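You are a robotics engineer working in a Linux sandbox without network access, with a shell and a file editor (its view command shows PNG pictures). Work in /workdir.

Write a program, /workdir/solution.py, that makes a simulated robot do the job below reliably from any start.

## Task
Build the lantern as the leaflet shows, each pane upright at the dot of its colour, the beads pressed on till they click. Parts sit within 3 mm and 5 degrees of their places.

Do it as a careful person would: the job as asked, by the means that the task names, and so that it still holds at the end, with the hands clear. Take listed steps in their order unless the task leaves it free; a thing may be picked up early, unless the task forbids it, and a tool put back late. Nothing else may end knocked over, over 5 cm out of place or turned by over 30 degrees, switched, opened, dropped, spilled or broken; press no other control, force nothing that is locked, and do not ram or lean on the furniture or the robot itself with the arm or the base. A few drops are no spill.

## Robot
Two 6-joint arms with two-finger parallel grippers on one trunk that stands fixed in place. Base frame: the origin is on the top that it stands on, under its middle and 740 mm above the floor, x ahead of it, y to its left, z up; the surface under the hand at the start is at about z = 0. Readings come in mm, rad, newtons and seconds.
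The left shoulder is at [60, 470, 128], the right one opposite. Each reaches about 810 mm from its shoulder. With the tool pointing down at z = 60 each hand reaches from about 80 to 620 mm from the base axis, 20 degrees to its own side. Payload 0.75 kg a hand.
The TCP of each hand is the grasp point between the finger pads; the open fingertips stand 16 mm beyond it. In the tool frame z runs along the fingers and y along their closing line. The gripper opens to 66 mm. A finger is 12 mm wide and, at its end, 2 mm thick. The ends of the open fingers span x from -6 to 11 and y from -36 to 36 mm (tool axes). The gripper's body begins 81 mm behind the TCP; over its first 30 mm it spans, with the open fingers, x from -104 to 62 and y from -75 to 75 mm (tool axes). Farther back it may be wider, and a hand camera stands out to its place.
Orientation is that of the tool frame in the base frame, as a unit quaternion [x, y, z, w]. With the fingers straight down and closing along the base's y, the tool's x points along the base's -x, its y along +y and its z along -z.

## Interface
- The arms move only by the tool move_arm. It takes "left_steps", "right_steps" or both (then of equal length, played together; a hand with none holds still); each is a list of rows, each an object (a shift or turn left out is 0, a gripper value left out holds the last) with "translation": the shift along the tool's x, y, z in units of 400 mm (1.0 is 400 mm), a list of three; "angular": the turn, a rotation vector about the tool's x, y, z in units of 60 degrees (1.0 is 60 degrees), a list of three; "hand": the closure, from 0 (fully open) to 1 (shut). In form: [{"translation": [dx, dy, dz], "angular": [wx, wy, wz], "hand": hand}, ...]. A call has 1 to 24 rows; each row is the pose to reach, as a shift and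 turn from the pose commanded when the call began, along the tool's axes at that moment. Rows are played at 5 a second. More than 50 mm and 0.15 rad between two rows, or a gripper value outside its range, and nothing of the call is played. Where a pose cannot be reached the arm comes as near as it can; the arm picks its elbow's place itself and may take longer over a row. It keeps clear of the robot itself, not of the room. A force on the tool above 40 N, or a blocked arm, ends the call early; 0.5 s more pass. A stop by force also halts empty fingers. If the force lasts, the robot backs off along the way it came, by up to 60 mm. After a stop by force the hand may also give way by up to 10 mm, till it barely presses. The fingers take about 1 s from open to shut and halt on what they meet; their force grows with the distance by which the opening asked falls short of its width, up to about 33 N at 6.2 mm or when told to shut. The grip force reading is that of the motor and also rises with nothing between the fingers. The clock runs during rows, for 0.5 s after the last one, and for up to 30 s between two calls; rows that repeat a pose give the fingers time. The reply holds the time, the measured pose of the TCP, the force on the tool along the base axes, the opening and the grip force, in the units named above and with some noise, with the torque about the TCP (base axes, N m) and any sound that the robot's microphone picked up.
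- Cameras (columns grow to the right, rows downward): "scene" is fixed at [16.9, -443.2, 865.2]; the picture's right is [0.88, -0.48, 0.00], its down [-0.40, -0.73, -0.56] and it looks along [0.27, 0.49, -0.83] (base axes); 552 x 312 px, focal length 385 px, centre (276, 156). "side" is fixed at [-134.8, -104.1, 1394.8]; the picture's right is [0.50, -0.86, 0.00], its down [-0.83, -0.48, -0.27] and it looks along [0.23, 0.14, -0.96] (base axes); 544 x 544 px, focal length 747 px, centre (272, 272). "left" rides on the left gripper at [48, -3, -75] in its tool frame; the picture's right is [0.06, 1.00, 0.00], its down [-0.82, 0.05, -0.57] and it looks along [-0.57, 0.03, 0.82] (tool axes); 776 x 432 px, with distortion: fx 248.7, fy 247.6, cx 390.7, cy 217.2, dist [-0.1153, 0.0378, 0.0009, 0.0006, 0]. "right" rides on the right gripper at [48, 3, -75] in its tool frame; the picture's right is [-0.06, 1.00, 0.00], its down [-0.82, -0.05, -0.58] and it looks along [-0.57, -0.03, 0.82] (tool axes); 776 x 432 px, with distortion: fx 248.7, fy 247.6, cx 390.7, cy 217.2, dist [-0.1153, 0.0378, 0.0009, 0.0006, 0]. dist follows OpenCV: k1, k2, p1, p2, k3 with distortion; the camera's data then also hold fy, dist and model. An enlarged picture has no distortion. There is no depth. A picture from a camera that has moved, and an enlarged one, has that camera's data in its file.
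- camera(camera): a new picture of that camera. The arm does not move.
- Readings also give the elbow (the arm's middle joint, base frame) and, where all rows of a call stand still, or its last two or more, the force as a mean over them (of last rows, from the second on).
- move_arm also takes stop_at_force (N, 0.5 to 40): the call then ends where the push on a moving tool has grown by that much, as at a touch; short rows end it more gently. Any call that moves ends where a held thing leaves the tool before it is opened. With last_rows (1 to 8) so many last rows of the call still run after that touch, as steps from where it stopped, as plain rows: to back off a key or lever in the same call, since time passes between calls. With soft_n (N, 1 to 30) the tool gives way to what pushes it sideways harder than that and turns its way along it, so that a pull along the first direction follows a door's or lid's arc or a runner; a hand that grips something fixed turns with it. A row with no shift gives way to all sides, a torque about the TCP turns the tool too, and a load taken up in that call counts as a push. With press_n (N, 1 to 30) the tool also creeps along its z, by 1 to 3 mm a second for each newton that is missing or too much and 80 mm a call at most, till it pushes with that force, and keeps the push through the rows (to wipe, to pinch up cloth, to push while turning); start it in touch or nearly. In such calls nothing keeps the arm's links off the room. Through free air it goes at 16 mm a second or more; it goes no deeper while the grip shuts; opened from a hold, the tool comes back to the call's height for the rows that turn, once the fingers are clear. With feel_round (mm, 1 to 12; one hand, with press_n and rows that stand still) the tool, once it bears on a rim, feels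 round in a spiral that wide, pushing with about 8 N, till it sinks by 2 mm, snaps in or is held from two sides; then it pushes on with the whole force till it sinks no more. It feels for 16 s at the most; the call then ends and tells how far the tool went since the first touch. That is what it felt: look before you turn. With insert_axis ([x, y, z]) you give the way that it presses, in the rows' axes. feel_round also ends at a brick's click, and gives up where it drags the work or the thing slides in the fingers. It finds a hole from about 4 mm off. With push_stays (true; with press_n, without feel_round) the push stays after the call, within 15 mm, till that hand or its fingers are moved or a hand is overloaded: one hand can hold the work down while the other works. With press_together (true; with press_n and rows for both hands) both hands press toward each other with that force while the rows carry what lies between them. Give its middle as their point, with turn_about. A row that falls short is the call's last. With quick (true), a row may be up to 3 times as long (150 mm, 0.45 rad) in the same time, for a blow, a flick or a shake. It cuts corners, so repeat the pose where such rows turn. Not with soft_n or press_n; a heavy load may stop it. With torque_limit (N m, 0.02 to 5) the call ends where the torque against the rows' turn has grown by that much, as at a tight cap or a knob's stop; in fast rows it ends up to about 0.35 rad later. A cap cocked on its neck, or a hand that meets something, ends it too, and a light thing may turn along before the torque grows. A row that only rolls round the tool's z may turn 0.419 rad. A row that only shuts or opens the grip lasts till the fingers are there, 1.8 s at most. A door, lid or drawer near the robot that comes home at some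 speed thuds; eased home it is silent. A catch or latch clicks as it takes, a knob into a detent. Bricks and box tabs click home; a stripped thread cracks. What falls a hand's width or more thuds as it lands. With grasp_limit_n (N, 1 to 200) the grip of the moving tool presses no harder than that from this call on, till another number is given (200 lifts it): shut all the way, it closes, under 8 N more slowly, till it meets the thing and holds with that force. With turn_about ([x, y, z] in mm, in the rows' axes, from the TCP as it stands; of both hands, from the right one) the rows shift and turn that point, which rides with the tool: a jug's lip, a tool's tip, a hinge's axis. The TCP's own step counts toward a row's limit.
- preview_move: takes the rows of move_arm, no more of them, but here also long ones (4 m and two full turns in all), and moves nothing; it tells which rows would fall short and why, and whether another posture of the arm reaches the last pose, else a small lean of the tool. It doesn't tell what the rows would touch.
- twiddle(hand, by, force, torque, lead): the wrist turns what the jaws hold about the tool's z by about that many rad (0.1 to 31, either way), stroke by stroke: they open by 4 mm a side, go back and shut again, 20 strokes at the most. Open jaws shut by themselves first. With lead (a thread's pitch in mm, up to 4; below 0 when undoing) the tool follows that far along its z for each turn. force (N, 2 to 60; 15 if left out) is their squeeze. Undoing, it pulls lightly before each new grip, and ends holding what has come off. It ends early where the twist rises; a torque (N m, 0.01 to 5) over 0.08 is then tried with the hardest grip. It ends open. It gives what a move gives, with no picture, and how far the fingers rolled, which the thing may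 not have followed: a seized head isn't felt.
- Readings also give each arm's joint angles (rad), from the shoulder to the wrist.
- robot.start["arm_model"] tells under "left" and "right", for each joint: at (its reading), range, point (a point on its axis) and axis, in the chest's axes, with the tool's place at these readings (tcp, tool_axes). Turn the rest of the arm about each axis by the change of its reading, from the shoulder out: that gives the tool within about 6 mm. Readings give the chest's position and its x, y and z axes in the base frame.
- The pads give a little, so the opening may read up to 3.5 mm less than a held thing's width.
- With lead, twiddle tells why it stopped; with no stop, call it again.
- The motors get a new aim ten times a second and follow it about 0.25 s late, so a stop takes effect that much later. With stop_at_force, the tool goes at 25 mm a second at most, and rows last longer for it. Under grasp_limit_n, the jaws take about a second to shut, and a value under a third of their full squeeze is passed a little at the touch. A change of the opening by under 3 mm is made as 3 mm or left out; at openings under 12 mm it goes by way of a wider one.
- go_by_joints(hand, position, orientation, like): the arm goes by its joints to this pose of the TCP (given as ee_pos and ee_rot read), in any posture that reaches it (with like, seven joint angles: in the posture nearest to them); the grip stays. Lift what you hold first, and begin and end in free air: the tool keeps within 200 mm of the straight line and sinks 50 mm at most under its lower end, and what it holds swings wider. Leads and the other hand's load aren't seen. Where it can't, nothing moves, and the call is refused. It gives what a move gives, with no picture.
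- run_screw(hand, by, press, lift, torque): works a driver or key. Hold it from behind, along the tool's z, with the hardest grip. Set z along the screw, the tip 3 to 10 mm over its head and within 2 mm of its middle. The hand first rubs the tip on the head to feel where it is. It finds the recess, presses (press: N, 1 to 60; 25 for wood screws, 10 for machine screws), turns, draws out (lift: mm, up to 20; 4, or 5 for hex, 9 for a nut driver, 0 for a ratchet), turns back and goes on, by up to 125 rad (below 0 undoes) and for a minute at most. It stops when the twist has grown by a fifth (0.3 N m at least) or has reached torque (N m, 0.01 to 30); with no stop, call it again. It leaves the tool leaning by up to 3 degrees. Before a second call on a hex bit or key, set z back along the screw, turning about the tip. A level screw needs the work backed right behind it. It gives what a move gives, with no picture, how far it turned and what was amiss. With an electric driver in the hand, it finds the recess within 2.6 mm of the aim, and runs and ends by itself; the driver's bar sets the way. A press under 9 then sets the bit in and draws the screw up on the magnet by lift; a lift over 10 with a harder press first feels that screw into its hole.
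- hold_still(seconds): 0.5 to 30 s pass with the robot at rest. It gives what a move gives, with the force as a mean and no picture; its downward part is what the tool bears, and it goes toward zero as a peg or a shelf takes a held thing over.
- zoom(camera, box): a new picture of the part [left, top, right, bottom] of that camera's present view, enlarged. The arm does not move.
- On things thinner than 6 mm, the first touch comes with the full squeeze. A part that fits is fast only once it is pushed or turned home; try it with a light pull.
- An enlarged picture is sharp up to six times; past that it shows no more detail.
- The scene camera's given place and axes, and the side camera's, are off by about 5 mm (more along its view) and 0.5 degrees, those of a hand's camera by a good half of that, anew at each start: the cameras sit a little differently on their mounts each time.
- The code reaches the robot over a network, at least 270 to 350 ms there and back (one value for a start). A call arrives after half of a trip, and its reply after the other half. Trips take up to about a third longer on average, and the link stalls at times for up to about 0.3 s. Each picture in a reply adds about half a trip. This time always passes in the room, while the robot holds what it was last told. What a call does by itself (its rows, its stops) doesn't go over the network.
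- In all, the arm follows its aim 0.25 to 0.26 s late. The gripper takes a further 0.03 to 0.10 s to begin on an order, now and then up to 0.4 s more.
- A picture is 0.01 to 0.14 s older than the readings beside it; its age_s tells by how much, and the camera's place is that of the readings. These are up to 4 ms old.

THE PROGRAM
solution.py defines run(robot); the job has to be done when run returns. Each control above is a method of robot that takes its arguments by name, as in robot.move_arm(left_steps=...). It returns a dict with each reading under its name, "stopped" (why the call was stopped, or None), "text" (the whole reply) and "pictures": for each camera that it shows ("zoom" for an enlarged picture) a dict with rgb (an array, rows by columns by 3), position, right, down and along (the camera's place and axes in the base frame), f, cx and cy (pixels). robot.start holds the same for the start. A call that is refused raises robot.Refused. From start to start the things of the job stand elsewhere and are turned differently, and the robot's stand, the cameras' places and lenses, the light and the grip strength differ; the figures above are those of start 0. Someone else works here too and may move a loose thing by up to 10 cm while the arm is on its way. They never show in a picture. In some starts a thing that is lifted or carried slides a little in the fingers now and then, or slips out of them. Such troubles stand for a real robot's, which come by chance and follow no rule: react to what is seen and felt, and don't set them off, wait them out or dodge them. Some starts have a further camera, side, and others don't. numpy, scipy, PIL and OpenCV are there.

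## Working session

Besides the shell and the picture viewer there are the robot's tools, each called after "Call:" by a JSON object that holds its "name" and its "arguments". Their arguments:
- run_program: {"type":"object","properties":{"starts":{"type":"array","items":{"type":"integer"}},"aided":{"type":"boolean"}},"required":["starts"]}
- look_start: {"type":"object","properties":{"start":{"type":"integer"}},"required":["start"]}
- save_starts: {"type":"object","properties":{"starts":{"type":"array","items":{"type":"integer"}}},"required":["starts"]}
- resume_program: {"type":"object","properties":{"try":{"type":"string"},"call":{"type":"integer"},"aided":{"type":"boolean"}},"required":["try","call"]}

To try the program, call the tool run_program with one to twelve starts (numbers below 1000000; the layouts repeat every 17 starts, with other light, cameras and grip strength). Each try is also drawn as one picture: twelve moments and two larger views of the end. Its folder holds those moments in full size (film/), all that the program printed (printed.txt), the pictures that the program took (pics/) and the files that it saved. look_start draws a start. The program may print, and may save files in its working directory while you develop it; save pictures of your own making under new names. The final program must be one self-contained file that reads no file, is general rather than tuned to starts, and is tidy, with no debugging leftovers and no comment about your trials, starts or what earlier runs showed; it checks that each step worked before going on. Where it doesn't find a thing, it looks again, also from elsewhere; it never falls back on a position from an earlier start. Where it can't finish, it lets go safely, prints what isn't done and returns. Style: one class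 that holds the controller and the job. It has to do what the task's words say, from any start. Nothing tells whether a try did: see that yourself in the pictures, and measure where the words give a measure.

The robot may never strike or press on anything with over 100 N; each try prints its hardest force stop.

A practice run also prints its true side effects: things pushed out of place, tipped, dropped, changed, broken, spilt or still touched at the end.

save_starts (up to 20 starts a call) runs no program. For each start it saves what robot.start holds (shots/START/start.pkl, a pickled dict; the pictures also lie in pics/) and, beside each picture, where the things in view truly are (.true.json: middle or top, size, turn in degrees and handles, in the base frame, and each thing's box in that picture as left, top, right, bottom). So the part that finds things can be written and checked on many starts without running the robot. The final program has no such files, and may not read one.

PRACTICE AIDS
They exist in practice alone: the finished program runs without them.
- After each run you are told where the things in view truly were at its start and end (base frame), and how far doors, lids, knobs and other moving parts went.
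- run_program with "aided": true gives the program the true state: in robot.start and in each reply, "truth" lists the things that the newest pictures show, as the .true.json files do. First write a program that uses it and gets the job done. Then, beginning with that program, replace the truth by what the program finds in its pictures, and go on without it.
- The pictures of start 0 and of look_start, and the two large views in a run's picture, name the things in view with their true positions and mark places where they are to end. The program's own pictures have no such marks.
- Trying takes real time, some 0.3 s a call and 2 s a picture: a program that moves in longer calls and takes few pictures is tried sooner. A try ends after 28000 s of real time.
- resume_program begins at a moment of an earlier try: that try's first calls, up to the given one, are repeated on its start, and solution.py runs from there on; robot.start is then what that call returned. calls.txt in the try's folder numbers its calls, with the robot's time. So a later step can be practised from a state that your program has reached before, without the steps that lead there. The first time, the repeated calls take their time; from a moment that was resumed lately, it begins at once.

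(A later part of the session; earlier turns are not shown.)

```bash
cd /workdir && dev/lg 021_start9 . 170 | tail -n 130
```

```text
633 press 7 [-0.68 -0.61 -0.41] [6.0, 5.6, 11.4] 16.5
634 NOTE move_arm None ['heard: snap']
634 press 10 [-0.52 -0.48 -1.12] [6.7, 4.2, 13.9] 16.5
635 press 13 [-0.55 -0.55 -1.43] [6.0, 2.9, 14.9] 16.5
636 press 16 [-0.57 -0.74 -1.53] [4.6, 2.0, 17.0] 16.6
637 press 19 [-0.39 -0.72 -2.33] [4.9, 2.4, 17.7] 16.6
638 press 22 [-0.4 -0.81 -3.03] [4.0, 1.0, 19.8] 16.5
645 press 4 [0.53 -1.44 -2.61] [11.0, 9.4, 2.5] 0
646 press 7 [0.6 -1.51 -2.82] [11.5, 10.9, 7.7] 0
647 press 10 [0.56 -1.58 -2.94] [-4.8, -5.3, 3.6] 0
648 press 13 [0.56 -1.48 -3.04] [6.9, 4.4, 12.3] 0
651 locate bead True gain 0.80 be91/37 (42.8 41.1 113.5|-0.5 -0.2 -15.9)
651 insert True
651 CHECKPOINT fit_bead real 1605 cpu 69
651 choose bead right at (107.1 -274.1 0|0 0 0) tilt 10
657 locate bead True gain 0.59 be94/67 (105.2 -273.5 0|0 0 0)
661 close_on gap 17.1 force 32.7 (-2.1 0 21.9|179.0 -0.6 15.5)
662 CHECKPOINT took_bead real 1621 cpu 71
670 measure True part (2.3 1.0 -1.3|0.1 -4.3 -1.5) base (0.5 0.2 0|0 0 -0.5) ba27/197 pa30/23 pa98/82 ro76/488 po96/159 po96/84 po94/138 be50/143 be60/172 [-0.2, 1.0, -0.
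670 CHECKPOINT lined real 1639 cpu 73
674 measure True part (0 0 0|0 0 0) base (-0.1 -0.1 0|0 0 0) ba24/41 ro58/363 po94/50 po96/33 po93/44 be33/116 be41/132 [-0.3, 0.5, -0.2, -0.4]
675 at (-0.9 -0.3 1.1|-0.1 0.4 0.1) F [3.7, 9.4, 10.7] gap 17.1
677 measure True part (0.1 0 0.1|0 0 0) base (0 -0.1 0|0 0 0) ba18/11 ro60/339 po95/49 po96/33 po90/43 be26/110 be37/154 [-0.4, 0.6, -0.2, -0.4]
678 NOTE move_arm None ['heard: snap']
678 press 4 [-0.46 0.81 0. ] [2.6, 7.8, 13.6] 17.1
679 press 7 [-0.56 0.81 -0.53] [2.0, 6.4, 13.9] 16.9
680 press 10 [-0.45 0.52 -1.25] [2.4, 6.0, 15.6] 16.6
681 press 13 [-0.46 0.42 -1.66] [1.7, 5.7, 17.5] 16.6
682 press 16 [-0.55 0.32 -2.89] [1.3, 6.4, 18.6] 16.6
683 press 19 [-0.54 0.32 -3.11] [2.0, 3.5, 21.0] 16.5
690 press 4 [0.24 -0.59 -1.48] [2.2, 3.5, 4.9] 0
691 press 7 [0.25 -0.69 -1.72] [3.3, 9.2, 11.4] 0
692 press 10 [0.26 -0.79 -1.79] [1.4, 6.7, 16.1] 0
693 press 13 [0.27 -0.89 -1.81] [1.0, 6.3, 16.9] 0
694 press 16 [0.27 -0.89 -1.82] [-2.6, -6.3, 14.4] 0
695 press 19 [0.37 -0.9 -1.82] [1.0, 3.1, 21.4] 0
696 press 22 [0.47 -0.9 -1.85] [1.0, 2.9, 24.4] 0
697 press 25 [0.67 -0.8 -1.87] [1.1, 3.0, 27.3] 0
698 press 28 [0.78 -0.8 -1.92] [0.6, 3.4, 30.1] 0
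699 press 31 [1.09 -0.51 -1.85] [1.4, 3.5, 34.0] 0
702 locate bead True gain 0.77 be100/35 (-42.9 40.3 114.8|0.8 0.8 -89.5)
702 insert True
702 CHECKPOINT fit_bead real 1748 cpu 74
702 choose bead right at (41.8 -82.1 0|0 0 0) tilt 10
707 locate bead True gain 0.58 be89/67 (40.9 -82.8 0|0 0 0)
709 NOTE move_arm None ["right hand out of reach, approached as far as the arm can: row 2 (row 2: the arm would meet the robot's body; short by 4.0 mm and 0 rad)"]
710 NOTE move_arm None ["right hand out of reach, approached as far as the arm can: row 1 (row 1: the arm would meet the robot's body; short by 4.0 mm and 0 rad)"]
711 NOTE move_arm None ["right hand out of reach, approached as far as the arm can: row 1 (row 1: the arm would meet the robot's body; short by 9.0 mm and 0.017 rad)"]
712 NOTE move_arm None ["right hand out of reach, approached as far as the arm can: row 1 (row 1: the arm would meet the robot's body; short by 8.0 mm and 0.017 rad)"]
713 settle False right miss [-0.32 -4.12 6.21] lead [6. -56. -52. 16. -56. -15.]
714 close_on gap 16.2 force 32.0 (-5.0 0 26.2|-22.4 168.3 -3.5)
715 CHECKPOINT took_bead real 1762 cpu 76
716 RAISE in travel RuntimeError("the right arm didn't get where it was sent")
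716 CHECKPOINT trouble real 1766 cpu 76
733 follow_base (297.9 -94.2 0|0 0 1.2)
733 find leaflet 0.26@467,32
733 find block 0.72@330,-332
733 find_panes 
733 find bead 0.32@241,-206
733 take_stock True
733 CHECKPOINT recovered real 1800 cpu 81
743 measure True part (-2.9 -0.1 -1.0|-0.8 1.3 -0.1) base (-1.0 0.1 0|0 0 -0.5) ba36/221 pa0/31 pa0/82 ro64/418 po85/113 po90/112 po94/68 be55/218 be94/120 be50/120 [-0.4
743 CHECKPOINT lined real 1825 cpu 83
747 measure True part (0.1 0 0|0 0 0) base (0.1 -0.2 0|0 0 0.2) ba28/96 pa0/40 ro55/245 po92/52 po95/43 be63/180 be33/87 [-0.3, 0.7, -0.2, -0.2]
748 at (-1.1 -0.4 1.7|-0.3 0.3 -0.2) F [-0.8, 1.3, 7.4] gap 16.2
750 measure False part (0 0 0|0 0 0) base (0 0 0|0 0 0) ba31/82 pa0/40 ro56/232 po91/49 po90/44 be53/183 be17/79 [-0.3, 0.7, -0.2, -0.2]
751 insert False
761 measure True part (1.1 -0.4 4.0|-1.6 -6.3 -0.3) base (0.5 -0.6 0|0 0 0.1) ba44/231 pa91/23 pa39/71 ro70/442 po87/124 po95/128 po98/57 be65/135 be86/91 be29/117 [-0.4,
761 CHECKPOINT lined real 1879 cpu 85
765 measure False part (0 0 0|0 0 0) base (0 0 0|0 0 0) ba11/35 ro56/286 be34/143 be15/121 [-0.4, 0.4, -0.2, -0.1]
766 insert False
771 measure True part (2.1 -0.5 -3.5|1.2 -0.8 0.1) base (-0.5 0.2 0|0 0 0) ba41/252 pa42/28 pa0/76 ro64/477 po85/122 po95/107 po95/64 be59/172 be95/84 be39/133 [-0.3, 0.6
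771 CHECKPOINT lined real 1899 cpu 87
775 measure False part (0 0 0|0 0 0) base (0 0 0|0 0 0) ba14/35 ro67/280 be34/136 be12/124 [-0.3, 0.6, -0.2, -0.1]
776 insert False
781 measure True part (1.3 -0.9 -0.2|1.3 -3.1 -0.2) base (-0.6 0.2 0|0 0 -0.1) ba41/250 pa57/28 pa0/75 ro64/480 po90/121 po95/108 po96/64 be63/172 be95/83 be42/126 [-0.4,
781 CHECKPOINT lined real 1921 cpu 89
785 measure False part (0 0 0|0 0 0) base (0 0 0|0 0 0) ba22/36 ro67/275 be35/145 be15/117 [-0.4, 0.5, -0.2, -0.1]
786 insert False
796 measure True part (2.2 1.7 0.6|-0.7 -4.5 0.4) base (0.6 -0.2 0|0 0 0) ba27/205 pa77/27 pa98/69 ro67/411 po94/155 po96/130 po89/115 be83/111 be59/104 be61/114 [-0.3, 0
796 CHECKPOINT lined real 1952 cpu 92
800 measure True part (0 0 0.1|0 0 0) base (-0.2 0 0|0 0 0.1) ba3/27 ro51/204 po87/24 po94/54 be64/108 be37/51 be44/87 [-0.1, 0.1, -0.2, -0.3]
801 at (0.1 -0.1 1.4|0.2 -0.2 0.1) F [0.8, 2.9, 7.5] gap 16.2
803 measure True part (-0.1 0 0|0 0 0) base (-0.2 0 0|0 0 0) ro48/191 po86/22 po92/53 be66/109 be33/45 be43/86 [0, 0.1, -0.2, -0.3]
804 press 4 [-0.02 -0.66 0.89] [3.2, 7.7, 13.5] 16.2
805 press 7 [-0.23 -0.77 0.75] [2.3, 5.0, 15.9] 16.2
806 press 10 [-0.23 -0.67 0.64] [1.2, 3.1, 18.2] 16.2
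807 press 13 [-0.34 -0.68 0.4 ] [0.5, 2.2, 23.2] 16.2
808 NOTE move_arm None ['heard: snap']
813 press 4 [-0.04 -0.19 -1.55] [-1.2, -1.6, 4.7] 0
814 press 7 [-0.04 -0.18 -1.84] [4.3, 5.1, 13.3] 0
815 press 10 [-0.15 -0.29 -1.98] [3.2, 4.6, 17.0] 0
816 press 13 [-0.15 -0.3 -2.01] [2.1, 3.6, 19.6] 0
817 press 16 [-0.16 -0.31 -2.04] [3.6, 2.7, 22.9] 0
818 press 19 [-0.26 -0.31 -2.07] [2.6, 2.9, 26.4] 0
819 press 22 [-0.17 -0.32 -2.19] [2.6, 3.4, 30.1] 0
820 press 25 [-0.18 -0.33 -2.22] [3.2, 3.1, 34.4] 0
823 locate bead True gain 0.63 be75/33 (-43.2 -43.0 115.1|0.8 0.1 30.1)
823 insert True
823 CHECKPOINT fit_bead real 2042 cpu 93
823 choose bead right at (240.7 -205.7 0|0 0 0) tilt 20
828 locate bead True gain 0.60 be100/65 (240.2 -205.8 0|0 0 0)
832 close_on gap 16.6 force 32.3 (-4.7 0 20.8|62.0 148.8 10.7)
833 CHECKPOINT took_bead real 2058 cpu 94
840 measure True part (1.3 -0.1 -0.5|3.4 -3.1 0.8) base (-1.2 -1.2 0|0 0 0.1) ba31/155 pa49/93 ro62/480 po95/199 po90/91 po75/56 be62/216 be87/99 be50/162 be32/97 [-0.5, 
840 CHECKPOINT lined real 2079 cpu 96
844 measure True part (0 0 0.1|0 0 0) base (0.1 -0.2 0|0 0 0.1) ba40/15 ro59/308 po94/19 be27/62 be72/96 be29/67 be25/75 [-0.5, -1.3, -0.2, -0.3]
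845 at (0.7 1.3 7.6|-0.4 -0.5 -0.2) F [0.8, 3.2, 13.4] gap 16.6
848 measure True part (0 0 0.1|0 0 0) base (0.1 0 0|0 0 0.1) ba40/15 ro58/300 po94/19 be26/60 be75/97 be25/63 be39/79 [-0.5, -1.4, -0.2, -0.3]
849 at (-0.7 -1.6 0.8|0.3 0.2 -0.2) F [6.0, 6.9, 7.9] gap 16.6
851 measure True part (0 0 0|0 0 0) base (0.1 -0.1 0|0 0 0.1) ro56/299 po94/19 be25/71 be72/97 be25/55 be28/59 [-0.5, -1.3, -0.2, -0.3]
852 press 4 [1.63 -0.56 0.49] [6.3, 6.8, 12.6] 16.6
853 press 7 [1.62 -0.56 0.35] [5.8, 6.3, 15.7] 16.5
854 press 10 [1.71 -0.47 -0.17] [5.2, 5.1, 17.0] 16.5
855 NOTE move_arm None ['heard: snap']
855 press 13 [1.7 -0.96 -1.66] [4.9, 5.5, 18.3] 16.5
856 press 16 [1.7 -0.36 -3.8 ] [4.2, 4.3, 19.4] 16.4
864 press 4 [0.5 0.14 -2.21] [9.2, 10.3, 6.7] 0
865 press 7 [0.4 0.14 -2.32] [9.2, 8.4, 9.6] 0
866 press 10 [0.29 0.04 -2.36] [8.9, 7.6, 12.6] 0
867 press 13 [0.19 -0.07 -2.5 ] [6.5, 7.2, 15.2] 0
868 press 16 [0.18 -0.17 -2.52] [2.4, 2.0, 15.7] 0
869 press 19 [0.18 -0.07 -2.55] [4.9, 4.1, 20.0] 0
870 press 22 [0.17 -0.18 -2.67] [3.7, 3.8, 23.2] 0
871 press 25 [0.07 -0.28 -2.7 ] [4.2, 4.5, 25.6] 0
872 press 28 [0.07 -0.28 -2.72] [5.5, 5.0, 29.8] 0
873 press 31 [0.06 -0.28 -2.86] [5.6, 5.1, 33.7] 0
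876 locate bead True gain 0.82 be90/20 (42.0 -42.6 114.7|-0.2 0.5 90.3)
876 insert True
876 CHECKPOINT fit_bead real 2219 cpu 98
```

View /workdir/runs/021_start9/film.png

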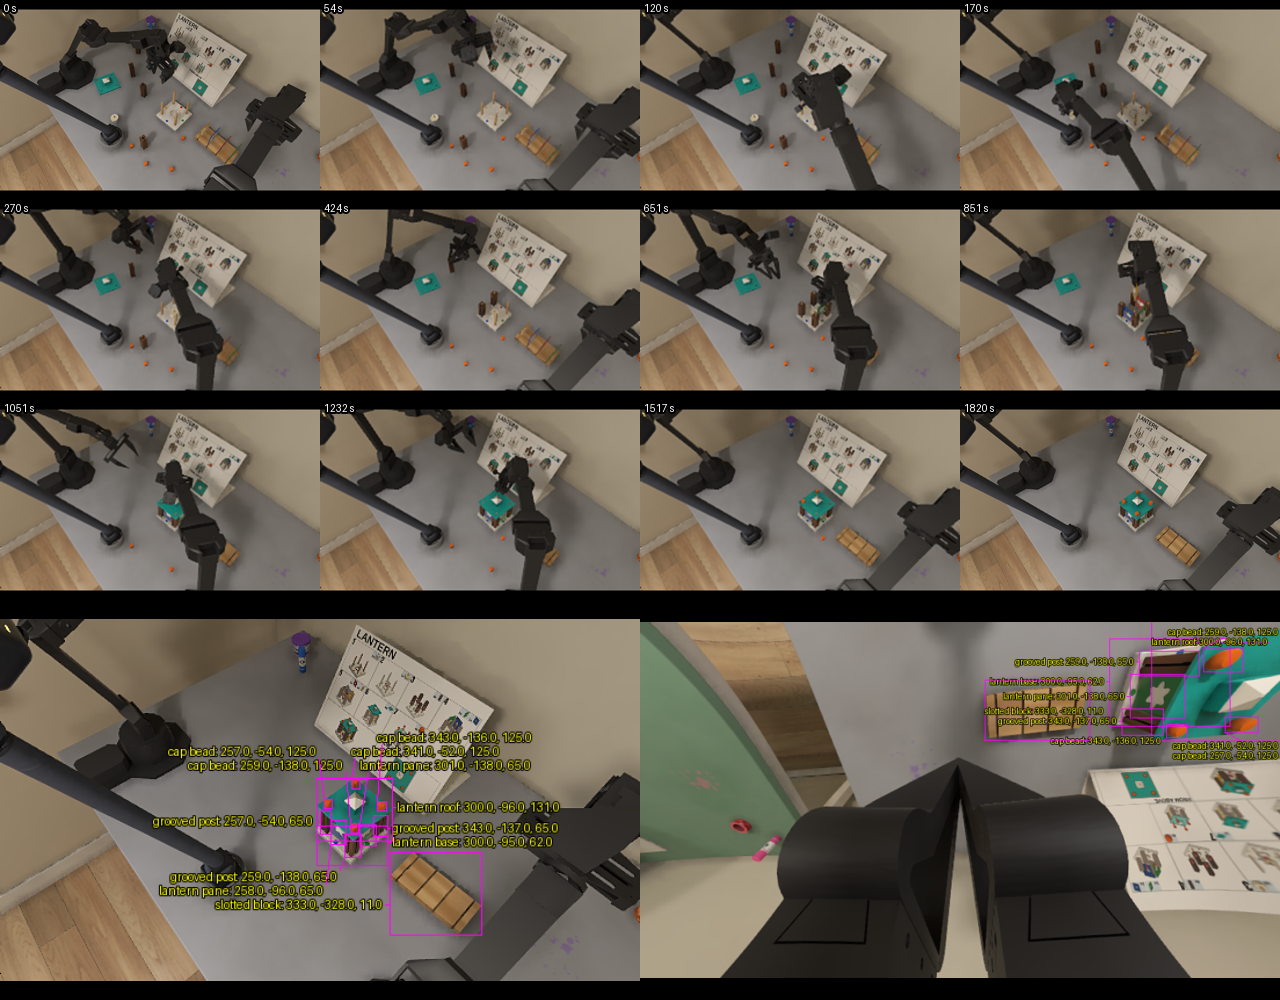

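```bash
cd /workdir && for s in 0 1 2; do echo == $s; dev/lg 021_start$s . 150 | grep -v CHECKPOINT | tail -n 42; done
```

```text
== 0
242 at (1.8 3.4 58.3|1.4 -1.0 0.1) F [0.1, -2.4, 14.2] gap 23.0
243 insert False
248 measure True part (-0.1 0 -0.4|0.1 0.2 -0.1) base (-0.8 0.8 0|0 0 -0.8) ba85/554 po91/219 po75/254 po95/137 li63/122 [0.3, 0.4]
252 measure True part (-0.2 0 0.1|0 0.4 0) base (0 -0.1 0|0 0 0) ba73/279 po74/62 po63/146 po71/39 li79/59 [0.7, 0.1]
253 at (-0.7 0.9 96.9|0.2 0.1 -0.1) F [8.2, -15.1, 4.9] gap 23.0
255 measure True part (0 0 0.2|0 0.1 0) base (0.1 0 0|0 0 0.1) ba75/267 po75/70 po65/140 po72/37 li82/57 [1.0, 0.1]
256 at (0.2 0.6 82.5|0.6 -0.3 -0.2) F [5.5, -15.2, 4.2] gap 23.0
257 at (0.6 1.8 70.0|0.8 -0.6 0.2) F [0.8, -5.0, 10.8] gap 23.0
258 insert False
265 measure True part (0.2 -0.2 -0.6|-0.6 -0.2 -0.1) base (0.1 0.1 0|0 0 0) ba78/576 po94/206 po72/246 po95/125 li65/121 [0.2, 0.2]
269 measure True part (-0.2 0 0.2|0 0.2 0) base (0 -0.1 0|0 0 0) ba71/278 po90/61 po64/148 po72/37 li75/58 [0.4, 0.1]
270 at (-0.3 -0.4 97.6|0.2 0 -0.1) F [8.2, -17.8, 3.8] gap 23.0
272 measure True part (0 0 0.2|0 0.2 0) base (0 0 0|0 0 0) ba71/261 po88/67 po63/143 po74/35 li77/57 [0.4, 0.1]
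273 at (0.6 0.3 83.1|0.4 -0.1 0.1) F [6.7, -14.8, 4.4] gap 23.0
274 at (0.9 0.2 65.9|0.5 -0.4 -0.1) F [-1.1, -0.7, 2.1] gap 23.0
275 at (1.5 1.7 53.9|0.7 -0.6 0.1) F [0.5, -3.2, 11.3] gap 23.0
276 insert False
281 measure True part (0 -0.1 -0.4|-0.4 1.2 -0.1) base (-0.1 -0.1 0|0 0 0.1) ba86/546 po92/210 po69/259 po95/136 li64/122 [0.1, 0.3]
285 measure True part (-0.3 0.1 0.3|0 0.2 0) base (0 -0.1 0|0 0 0) ba78/272 po76/52 po68/153 po72/37 li79/59 [0.5, 0.1]
286 at (-0.1 1.3 98.7|0.5 -0.1 -0.1) F [5.5, -14.5, 5.5] gap 23.0
288 measure True part (-0.1 0 0.3|0 -0.1 0) base (0 0.1 0|0 0 0) ba72/269 po75/66 po65/146 po71/35 li70/58 [0.9, 0]
289 at (0.3 0.6 82.7|0.4 -0.2 0) F [7.3, -14.4, 4.0] gap 23.0
290 at (0.6 0.7 66.4|0.4 -0.1 0.1) F [3.7, -10.0, 5.5] gap 23.0
291 at (1.1 1.5 54.4|0.8 -0.3 -0.1) F [1.6, -6.9, 11.9] gap 23.0
292 insert False
297 measure True part (0.2 0 -1.0|0.1 -0.2 -0.3) base (0.1 0.1 0|0 0 0) ba83/561 po93/203 po77/258 po95/134 li65/121 [0.3, 0.3]
301 measure True part (-0.2 0 0.3|0 0.2 0) base (0 -0.2 0|0 0 0.1) ba74/273 po78/56 po62/149 po72/37 li78/56 [0.7, 0.1]
302 at (0.1 1.1 96.5|0.1 -0.2 0.1) F [7.6, -17.0, 5.5] gap 23.0
304 measure True part (0 0 0.3|0 0 0) base (0 0 0|0 0 0) ba71/268 po70/65 po66/145 po71/35 li71/56 [1.0, 0.1]
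305 at (0.4 0.2 78.2|0.1 -0.2 -0.2) F [7.1, -16.7, 3.4] gap 23.0
306 at (0.9 0.4 65.8|0.6 -0.5 -0.1) F [1.4, -3.6, 3.2] gap 23.0
307 at (1.1 1.1 54.4|0.9 -0.4 0) F [0.5, -5.3, 12.4] gap 23.0
308 insert False
313 measure True part (0 -0.1 -0.5|-0.3 0.4 0) base (-0.3 0.6 0|0 0 -0.5) ba81/554 po93/201 po80/255 po94/137 li66/121 [0.4, 0.7]
317 measure True part (-0.3 0 0.4|0 0.1 0) base (-0.1 -0.1 0|0 0 0.1) ba75/277 po76/52 po65/153 po74/39 li68/60 [0.7, 0.2]
318 at (-0.1 0.6 93.6|0 0 0) F [9.5, -18.6, 5.0] gap 23.0
320 measure True part (0 0 0.3|0 0.2 0) base (-0.1 0.1 0|0 0 0) ba73/270 po74/63 po70/144 po74/39 li64/59 [1.0, 0.1]
321 at (0.5 0 79.2|0.4 -0.4 0.1) F [6.4, -13.8, 4.5] gap 23.0
322 at (1.0 0.1 61.6|0.5 -0.4 0) F [0.9, -3.4, 2.3] gap 23.0
323 at (1.6 0.3 49.1|0.7 -0.5 -0.1) F [-0.5, -3.4, 10.3] gap 23.0
324 insert False
324 RAISE in fit RuntimeError("the post can't be fitted")
== 1
238 at (-1.1 -0.2 90.9|0.5 0.7 -0.1) F [8.8, -13.6, 8.4] gap 23.1
239 insert False
244 measure True part (-0.1 -0.1 -0.1|-0.2 0.8 0) base (0.1 0.1 0|0 0 -0.1) ba75/491 po91/269 po83/126 po81/104 po83/252 li61/136 [0.1, 0.9, 0.2]
248 measure True part (0 0 0.1|0 -0.4 0) base (-0.1 -0.1 0|0 0 0.1) ba78/259 po88/181 po90/61 po72/29 po81/190 li44/128 [0.3, 0.1, 0.7]
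249 at (1.0 0 93.5|-0.1 -0.2 -0.3) F [12.0, -17.9, 4.6] gap 23.1
251 measure True part (0.1 0.1 0.1|0 0.2 0) base (0.1 0 0|0 0 0.1) ba82/247 po86/188 po87/77 po82/29 po88/178 li39/125 [0.4, 0, 1.2]
252 at (-0.2 -0.5 77.6|0.1 0.2 0.1) F [9.0, -13.5, 3.9] gap 23.1
253 at (-2.1 0.6 70.8|0.9 1.4 -0.1) F [5.6, -11.1, 10.6] gap 23.2
254 insert False
259 measure True part (0 0 -0.4|0.5 0.6 0) base (0 0.2 0|0 0 0) ba76/487 po91/228 po87/127 po76/149 po85/255 li66/132 [0.2, 0.7, 0.2]
263 measure True part (0.1 0 0.2|0 -0.2 0) base (0 0.1 0|0 0 0.2) ba82/262 po87/185 po93/66 po75/29 po89/187 li42/127 [0.3, 0, 0.7]
264 at (0.1 0.5 95.5|0 -0.1 -0.3) F [11.0, -18.2, 4.3] gap 23.2
266 measure True part (-0.1 0 0|0 -0.2 0) base (0.1 0 0|0 0 0) ba81/249 po92/187 po86/76 po89/28 po72/180 li46/125 [0.3, -0.1, 0.8]
267 at (-0.2 -0.7 77.8|-0.2 0.1 -0.2) F [11.4, -16.8, 5.6] gap 23.2
268 at (-1.0 0 69.0|0.4 0.7 -0.1) F [8.7, -13.1, 7.7] gap 23.2
269 insert False
274 measure True part (0 -0.1 -0.3|0.2 1.6 0.1) base (0.2 -0.2 0|0 0 0.1) ba78/469 po92/231 po91/135 po79/153 po86/259 li70/125 [0.1, 0, 0.3]
278 measure True part (-0.1 0.1 0.2|0 -0.5 -0.1) base (0.1 0 0|0 0 0) ba76/259 po88/188 po88/80 po67/28 po79/190 li44/125 [0.2, -0.4, 0]
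279 at (-0.4 0.4 96.6|0.1 -0.3 0) F [12.5, -18.8, 5.9] gap 23.2
281 measure True part (0 0 0.1|0 0 0) base (0 0.1 0|0 0 0) ba80/259 po90/190 po94/84 po82/28 po76/183 li50/124 [0.2, -0.5, -0.3]
282 at (-1.0 -0.2 91.0|0.5 0.5 0) F [9.0, -13.6, 9.7] gap 23.2
283 insert False
288 measure True part (0 -0.1 -0.3|-0.3 0.3 0) base (-0.1 0 0|0 0 0) ba80/484 po91/232 po86/135 po78/155 po84/259 li70/120 [0, -0.1, 0]
292 measure True part (0 0 0.1|0 -0.5 0) base (0.1 0 0|0 0 0) ba77/260 po85/187 po87/83 po75/28 po81/191 li47/124 [0.2, -0.2, -0.3]
293 at (-0.9 0.2 96.3|-0.3 -0.1 0) F [12.5, -19.4, 5.3] gap 23.2
295 measure True part (-0.1 0 0.1|0 0.1 0) base (0 0 0|0 0 0) ba82/250 po87/187 po82/75 po75/28 po79/181 li46/124 [0.2, -0.4, -0.4]
296 at (-1.1 0.1 91.1|0.3 0.9 -0.2) F [8.5, -13.8, 9.1] gap 23.2
297 insert False
302 measure True part (-0.1 -0.1 -0.4|-0.2 0.4 -0.1) base (0 -0.2 0|0 0 0) ba82/466 po91/229 po93/135 po79/154 po86/259 li66/118 [0, -0.1, -0.1]
306 measure True part (0.1 0.1 0.3|0 -0.4 0) base (0 0 0|0 0 0) ba78/270 po91/184 po87/66 po57/28 po81/191 li46/123 [0.2, -0.7, -0.1]
307 at (1.1 -0.1 96.0|0 -0.3 0) F [13.3, -19.7, 6.3] gap 23.1
309 measure True part (0.1 0 0.1|0 0 0) base (0 0.1 0|0 0 0) ba78/262 po90/190 po82/93 po71/28 po76/180 li47/122 [0.2, -0.7, -0.2]
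310 at (0 -0.4 80.4|-0.1 -0.1 -0.1) F [11.4, -17.4, 4.4] gap 23.1
311 at (-0.9 0 70.2|0.5 0.8 -0.1) F [9.4, -14.2, 6.6] gap 23.2
312 insert False
317 measure True part (-0.2 -0.1 -0.3|0.2 1.3 0.2) base (0.6 -0.4 0|0 0 0.5) ba76/484 po91/230 po88/134 po78/156 po84/258 li73/116 [-0.2, -0.1, 0.1]
321 measure True part (0 0.1 0.2|0 -0.3 0) base (0 0 0|0 0 0) ba76/270 po90/189 po87/85 po58/29 po72/194 li49/120 [0, -0.4, -0.1]
322 at (0.3 0.4 94.8|0.2 0 0.1) F [12.6, -19.9, 5.2] gap 23.2
324 measure True part (0 0 0.1|0 0 0) base (-0.1 0.1 0|0 0 0) ba79/257 po90/190 po87/95 po51/27 po84/182 li51/122 [0.1, -0.4, -0.3]
325 at (-2.1 0.1 90.5|0.8 1.3 -0.1) F [8.7, -11.6, 10.3] gap 23.2
326 insert False
326 RAISE in fit RuntimeError("the post can't be fitted")
== 2
134 at (-1.0 -0.4 3.2|0.1 0.4 0.2) F [0.3, 3.2, 12.6] gap 35.4
137 measure True part (0 0 0|0 0.1 0) base (0.1 0.1 0|0 0 -0.1) ba82/262 li80/222 []
138 at (-0.9 0 3.8|0.1 -0.1 0.2) F [2.5, 1.2, 14.8] gap 35.4
141 measure True part (-0.1 0 -0.1|0 0 0) base (0 0.1 0|0 0 0) ba82/261 li81/224 []
142 at (-1.1 -0.1 3.8|-0.2 0.1 -0.1) F [0.8, 1.3, 12.8] gap 35.4
145 measure True part (-0.1 0 0|0 0 0) base (0 0 0|0 0 0) ba82/257 li85/222 []
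146 at (-1.3 -0.2 3.7|-0.1 0 0) F [-1.6, 2.2, 12.3] gap 35.4
149 measure True part (0 0 0.1|0 0.1 0) base (0.1 -0.1 0|0 0 0) ba83/261 li83/225 []
150 at (-1.0 0 3.5|0 0.1 0) F [3.2, -0.9, 14.0] gap 35.4
153 insert False
164 measure True part (-1.9 1.1 0|-0.9 3.5 1.3) base (0.3 -0.8 0|0 0 0) ba84/642 li69/355 []
169 measure True part (0.2 0 0|0 0.1 0) base (-0.2 0.2 0|0 0 0) ba85/288 li64/143 []
170 at (0 0.9 3.2|-0.1 -0.3 -0.3) F [-0.3, 1.3, 15.2] gap 35.4
173 measure True part (0.1 0 -0.1|0 0.1 0) base (-0.1 0.1 0|0 0 0) ba86/284 li56/144 []
174 at (0.1 -0.1 4.0|0.1 0.1 0.3) F [0.3, 0, 16.6] gap 35.4
177 measure True part (0.1 0 0|0 0.1 0) base (0 0 0|0 0 0) ba87/285 li55/142 []
178 at (-0.1 0.7 3.3|0.1 -0.3 0) F [-3.6, 5.5, 12.3] gap 35.4
181 measure True part (0 0 0|0 0 0) base (0 0 0|0 0 0) ba87/278 li57/149 []
182 at (0 -0.7 3.8|-0.3 0 -0.1) F [-1.0, 1.0, 15.9] gap 35.4
185 measure True part (0.1 0 -0.1|0 0.1 0) base (-0.1 0 0|0 0 0) ba86/284 li58/143 []
186 at (0.8 -0.3 4.4|0.3 0 0) F [-3.0, 3.6, 15.6] gap 35.4
189 measure True part (0 0 0|0 0 0) base (0.1 0 0|0 0 0) ba87/289 li61/141 []
190 at (0.7 -0.7 4.5|0.1 0.1 0) F [-4.2, 2.6, 15.8] gap 35.4
193 insert False
202 measure True part (3.7 -1.2 0.3|-0.4 -12.6 1.4) base (0 0.2 0|0 0 0) ba81/633 li82/397 []
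207 measure True part (0 0 0|0 0 0) base (0 0.1 0|0 0 0) ba83/363 li71/241 []
208 at (-5.5 3.9 9.8|-0.2 1.1 -0.4) F [-2.9, -1.1, 24.8] gap 35.4
211 measure True part (0.1 0 0.1|0 0 0) base (0.1 0.5 0|0 0 -0.1) ba72/367 li70/237 []
212 at (-3.9 4.0 9.9|-0.1 0.8 -0.5) F [-1.1, -4.2, 21.9] gap 35.4
215 measure False part (0 0 0|0 0 0) base (0 0 0|0 0 0) ba3/259 li75/236 []
217 insert False
225 measure True part (-0.6 -0.5 -0.4|-1.6 -0.3 0.2) base (2.1 3.7 0|0 0 -0.1) ba82/620 li86/298 []
230 measure True part (-0.3 0 -0.1|0 -0.1 0) base (0 -0.1 0|0 0 -0.1) ba69/302 li59/194 []
231 at (0.3 -3.4 9.6|-1.4 0 0.1) F [-0.5, -0.4, 26.1] gap 35.4
234 measure False part (0 0 0|0 0 0) base (0 0 0|0 0 0) ba3/303 li73/191 []
236 insert False
241 measure True part (0.4 -0.3 0|0 0.1 -0.7) base (3.8 -3.2 0|0 0 -2.9) ba82/596 li85/296 []
246 measure True part (0 0 0.1|0 0 0) base (0.2 -0.1 0|0 0 -0.1) ba59/410 li75/192 []
247 at (0.4 -3.2 9.6|-1.2 0.1 0.2) F [-0.5, 1.6, 32.0] gap 35.4
250 measure False part (0 0 0|0 0 0) base (0 0 0|0 0 0) ba24/309 li74/193 []
252 insert False
252 RAISE in fit RuntimeError("the light can't be fitted")
```

```bash
cd /workdir && dev/lg 021_start2 . 150 | grep -v CHECKPOINT | head -n 42; echo; dev/lg 021_start0 . 150 | grep -v CHECKPOINT | sed -n 10,62p
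```

```text
21 find_base (348.6 175.9 0|0 0 4.6)
65 calibrate True (341.2 185.1 0|0 0 3.4) {'green': 0, 'blue': 3, 'red': 1, 'yellow': 2} [0.19 0.39 0.26 0.2 0.33 0.12 0.27 0.28 0.3 0.36 0.32 0.48 0.
65 find leaflet 0.38@518,162
65 find block 0.34@373,-118
65 find_panes green:0.40 blue:0.65 red:0.65 yellow:0.61
65 find roof 0.34@318,397
65 find post 0.53@254,87 0.69@490,484 0.68@498,421 0.47@237,28
65 find light 0.53@451,366
65 find bead 0.40@82,43 0.46@279,32 0.24@226,-55 0.29@284,-114
65 take_stock True
65 choose light left at (450.5 366.1 0|0 0 0) tilt 20
68 locate light True gain 0.75 li95/174 (449.9 366.1 1.3|0 0 0)
72 close_on gap 35.6 force 28.7 (-6.7 0 22.8|116.4 116.3 20.7)
79 choose light left at (118.3 -120.6 0|0 0 -165.4) tilt 20
82 locate light True gain 0.63 li60/166 (119.6 -123.7 -2.1|0 0 -165.4)
86 close_on gap 35.6 force 29.1 (-6.6 0 23.4|116.5 116.1 20.1)
91 choose light left at (121.2 -120.2 0|0 0 -165.3) tilt 20
94 locate light True gain 0.50 li46/163 (121.1 -120.2 -1.1|0 0 -165.3)
98 close_on gap 35.6 force 28.4 (-6.7 0 23.6|116.4 116.2 20.8)
103 choose light left at (121.2 -120.1 0|0 0 -164.9) tilt 20
106 locate light True gain 0.44 li47/169 (121.2 -120.4 -0.4|0 0 -164.9)
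113 close_on gap 35.6 force 28.9 (-6.9 0 24.3|116.4 116.6 20.5)
124 measure True part (0.3 -0.8 2.3|-0.2 -0.8 1.3) base (-0.2 0.2 0|0 0 0) ba83/642 li84/381 []
129 measure True part (0.1 0 0|0 0.1 0) base (0 0.1 0|0 0 0) ba80/261 li73/223 []
130 at (-1.2 -0.1 3.6|-0.1 0.4 -0.4) F [1.5, 1.2, 16.5] gap 35.4
133 measure True part (0.1 0 -0.1|0 0.1 0) base (0.1 -0.1 0|0 0 0) ba83/262 li74/222 []
134 at (-1.0 -0.4 3.2|0.1 0.4 0.2) F [0.3, 3.2, 12.6] gap 35.4
137 measure True part (0 0 0|0 0.1 0) base (0.1 0.1 0|0 0 -0.1) ba82/262 li80/222 []
138 at (-0.9 0 3.8|0.1 -0.1 0.2) F [2.5, 1.2, 14.8] gap 35.4
141 measure True part (-0.1 0 -0.1|0 0 0) base (0 0.1 0|0 0 0) ba82/261 li81/224 []
142 at (-1.1 -0.1 3.8|-0.2 0.1 -0.1) F [0.8, 1.3, 12.8] gap 35.4
145 measure True part (-0.1 0 0|0 0 0) base (0 0 0|0 0 0) ba82/257 li85/222 []
146 at (-1.3 -0.2 3.7|-0.1 0 0) F [-1.6, 2.2, 12.3] gap 35.4
149 measure True part (0 0 0.1|0 0.1 0) base (0.1 -0.1 0|0 0 0) ba83/261 li83/225 []
150 at (-1.0 0 3.5|0 0.1 0) F [3.2, -0.9, 14.0] gap 35.4
153 insert False
164 measure True part (-1.9 1.1 0|-0.9 3.5 1.3) base (0.3 -0.8 0|0 0 0) ba84/642 li69/355 []
169 measure True part (0.2 0 0|0 0.1 0) base (-0.2 0.2 0|0 0 0) ba85/288 li64/143 []
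170 at (0 0.9 3.2|-0.1 -0.3 -0.3) F [-0.3, 1.3, 15.2] gap 35.4
173 measure True part (0.1 0 -0.1|0 0.1 0) base (-0.1 0.1 0|0 0 0) ba86/284 li56/144 []
174 at (0.1 -0.1 4.0|0.1 0.1 0.3) F [0.3, 0, 16.6] gap 35.4
177 measure True part (0.1 0 0|0 0.1 0) base (0 0 0|0 0 0) ba87/285 li55/142 []

66 take_stock True
66 choose light left at (256.0 357.2 0|0 0 0) tilt 0
69 locate light True gain 0.70 li95/183 (252.0 359.7 3.6|0 0 0)
72 close_on gap 35.5 force 33.1 (1.5 0 22.1|-46.6 -173.5 -0.2)
83 measure True part (1.8 1.8 3.0|1.5 -3.2 -0.2) base (0.1 1.9 0|0 0 0.1) ba81/637 li69/295 []
88 measure False part (0 0 0|0 0 0) base (0 0 0|0 0 0) ba28/446 li54/220 []
90 insert False
97 measure True part (-2.9 -0.8 -0.2|-2.2 5.3 0) base (0 -1.2 0|0 0 -0.1) ba80/609 li78/399 []
102 measure True part (0.2 0.1 0.1|0 0.1 0) base (0 0.5 0|0 0 -0.1) ba70/362 li60/251 []
103 at (-0.1 -0.9 1.4|0 -0.3 0.1) F [3.0, -5.9, 11.5] gap 35.5
105 measure True part (0.1 0 -0.1|0 0 0) base (0.2 0.2 0|0 0 0) ba63/382 li63/158 []
106 at (0.1 -0.9 1.6|0 -0.3 -0.2) F [3.5, -6.9, -1.1] gap 35.5
107 at (0.3 -0.8 1.3|0.1 -0.3 -0.1) F [-0.9, 2.0, 8.0] gap 35.5
108 at (0.4 -0.8 1.3|0.1 -0.4 -0.1) F [-3.3, 5.8, 11.0] gap 35.5
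111 locate light True gain 0.57 li90/55 (0.7 0.4 20.9|2.2 0.3 -149.7)
111 insert True
111 choose post left at (340.8 209.2 0|0 0 60.0) tilt 10
117 locate post True gain 0.75 po86/74 (337.2 211.9 -1.4|0 0 55.3)
120 close_on gap 22.7 force 32.6 (-14.5 0 81.1|-122.3 121.5 -10.8)
131 measure True part (-0.8 1.3 -2.2|0 -0.4 0.1) base (-0.5 -0.8 0|0 0 0.2) ba85/476 po79/243 li75/136 []
135 measure True part (-0.1 0 0.3|0.1 0.1 0) base (-0.1 -0.2 0|0 0 0) ba66/320 po80/154 li64/78 []
136 at (0.1 0.3 94.5|0.2 -0.1 -0.2) F [5.5, -9.9, 3.2] gap 22.7
138 measure True part (-0.1 0.1 0.1|0 0 -0.1) base (0 0.3 0|0 0 0.1) ba66/316 po80/150 li65/82 []
139 at (0.4 0.8 75.8|0.3 -0.1 -0.5) F [2.0, -4.4, 4.2] gap 22.7
140 at (0.5 1.1 59.8|0.4 -0.1 -0.4) F [0.5, -2.1, 4.5] gap 22.7
141 at (0.6 0.6 42.0|0.2 -0.2 -0.1) F [-0.8, -1.5, 4.7] gap 22.7
142 at (0.9 0.4 24.3|0.1 0 0) F [-0.3, -1.7, 4.7] gap 22.7
143 at (1.0 0.7 6.1|0.2 -0.1 -0.2) F [-0.5, -1.2, 4.7] gap 22.7
144 at (1.1 0.4 0.7|0.2 0 -0.4) F [0, -1.9, 4.1] gap 22.7
147 locate post True gain 0.70 po92/50 (43.0 39.7 19.0|-0.4 0.1 -1.0)
147 insert True
147 choose post left at (264.0 280.1 0|0 0 62.8) tilt 10
152 locate post True gain 0.58 po61/76 (260.9 282.9 -0.5|0 0 58.8)
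157 close_on gap 22.7 force 32.8 (-14.5 0 79.2|178.6 0.4 16.0)
165 measure True part (-3.4 1.8 5.8|0.7 4.3 0.6) base (1.1 -0.9 0|0 0 -0.5) ba80/607 po68/170 po95/244 li77/174 [-0.4]
169 measure True part (-0.2 0.1 0.2|0.1 0 0) base (-0.2 0.1 0|0 0 0) ba71/402 po66/133 po93/143 li76/150 [-0.4]
170 at (-0.8 0.6 93.2|0.2 0.2 0) F [7.3, -18.4, 6.1] gap 22.7
172 measure True part (-0.1 0.1 0.2|0 0 0) base (-0.2 0.2 0|0 0 0) ba70/264 po72/133 po92/132 li72/155 [-0.6]
173 at (-1.1 -0.1 74.1|0 0.1 -0.1) F [4.9, -15.7, 4.1] gap 22.7
174 at (-1.0 0.7 55.5|0.2 0.2 0.1) F [6.4, -13.7, 2.9] gap 22.7
175 at (-1.7 0.7 40.3|0.1 0.3 0.1) F [1.0, -2.9, 4.7] gap 22.7
176 at (-1.2 1.3 21.7|0.2 0.5 0.2) F [1.3, -2.5, 3.7] gap 22.7
177 at (-1.0 1.4 4.5|0.4 0.1 0.1) F [-0.7, -1.5, 4.4] gap 22.7
178 at (-1.3 1.4 0.8|0.4 0.2 0.1) F [-0.8, -1.6, 6.1] gap 22.7
181 locate post True gain 0.78 po97/75 (-42.5 41.1 20.8|-0.6 -0.7 0.2)
181 insert True
181 choose post left at (81.8 229.2 0|0 0 85.9) tilt 20
186 locate post True gain 0.70 po84/149 (78.5 230.3 1.0|0 0 85.0)
191 close_on gap 23.0 force 33.2 (-26.4 0 78.5|115.9 116.6 20.3)
200 measure True part (1.7 1.4 -1.7|1.8 0.8 0.3) base (0.6 0.3 0|0 0 0.3) ba75/552 po93/235 po59/252 po95/125 li61/122 [0.5, 0.2]
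204 measure True part (-0.2 0 0.1|0 0.4 0) base (0 -0.1 0|0 0 0.1) ba72/272 po90/72 po60/146 po66/30 li75/52 [0.6, 0.4]
205 at (0.8 1.0 95.5|0.1 0 -0.1) F [7.8, -15.5, 4.3] gap 23.0
207 measure True part (-0.1 0 0.3|0 0 0) base (0 0 0|0 0 0) ba75/254 po92/81 po66/139 po65/29 li75/52 [0.8, 0.4]
```

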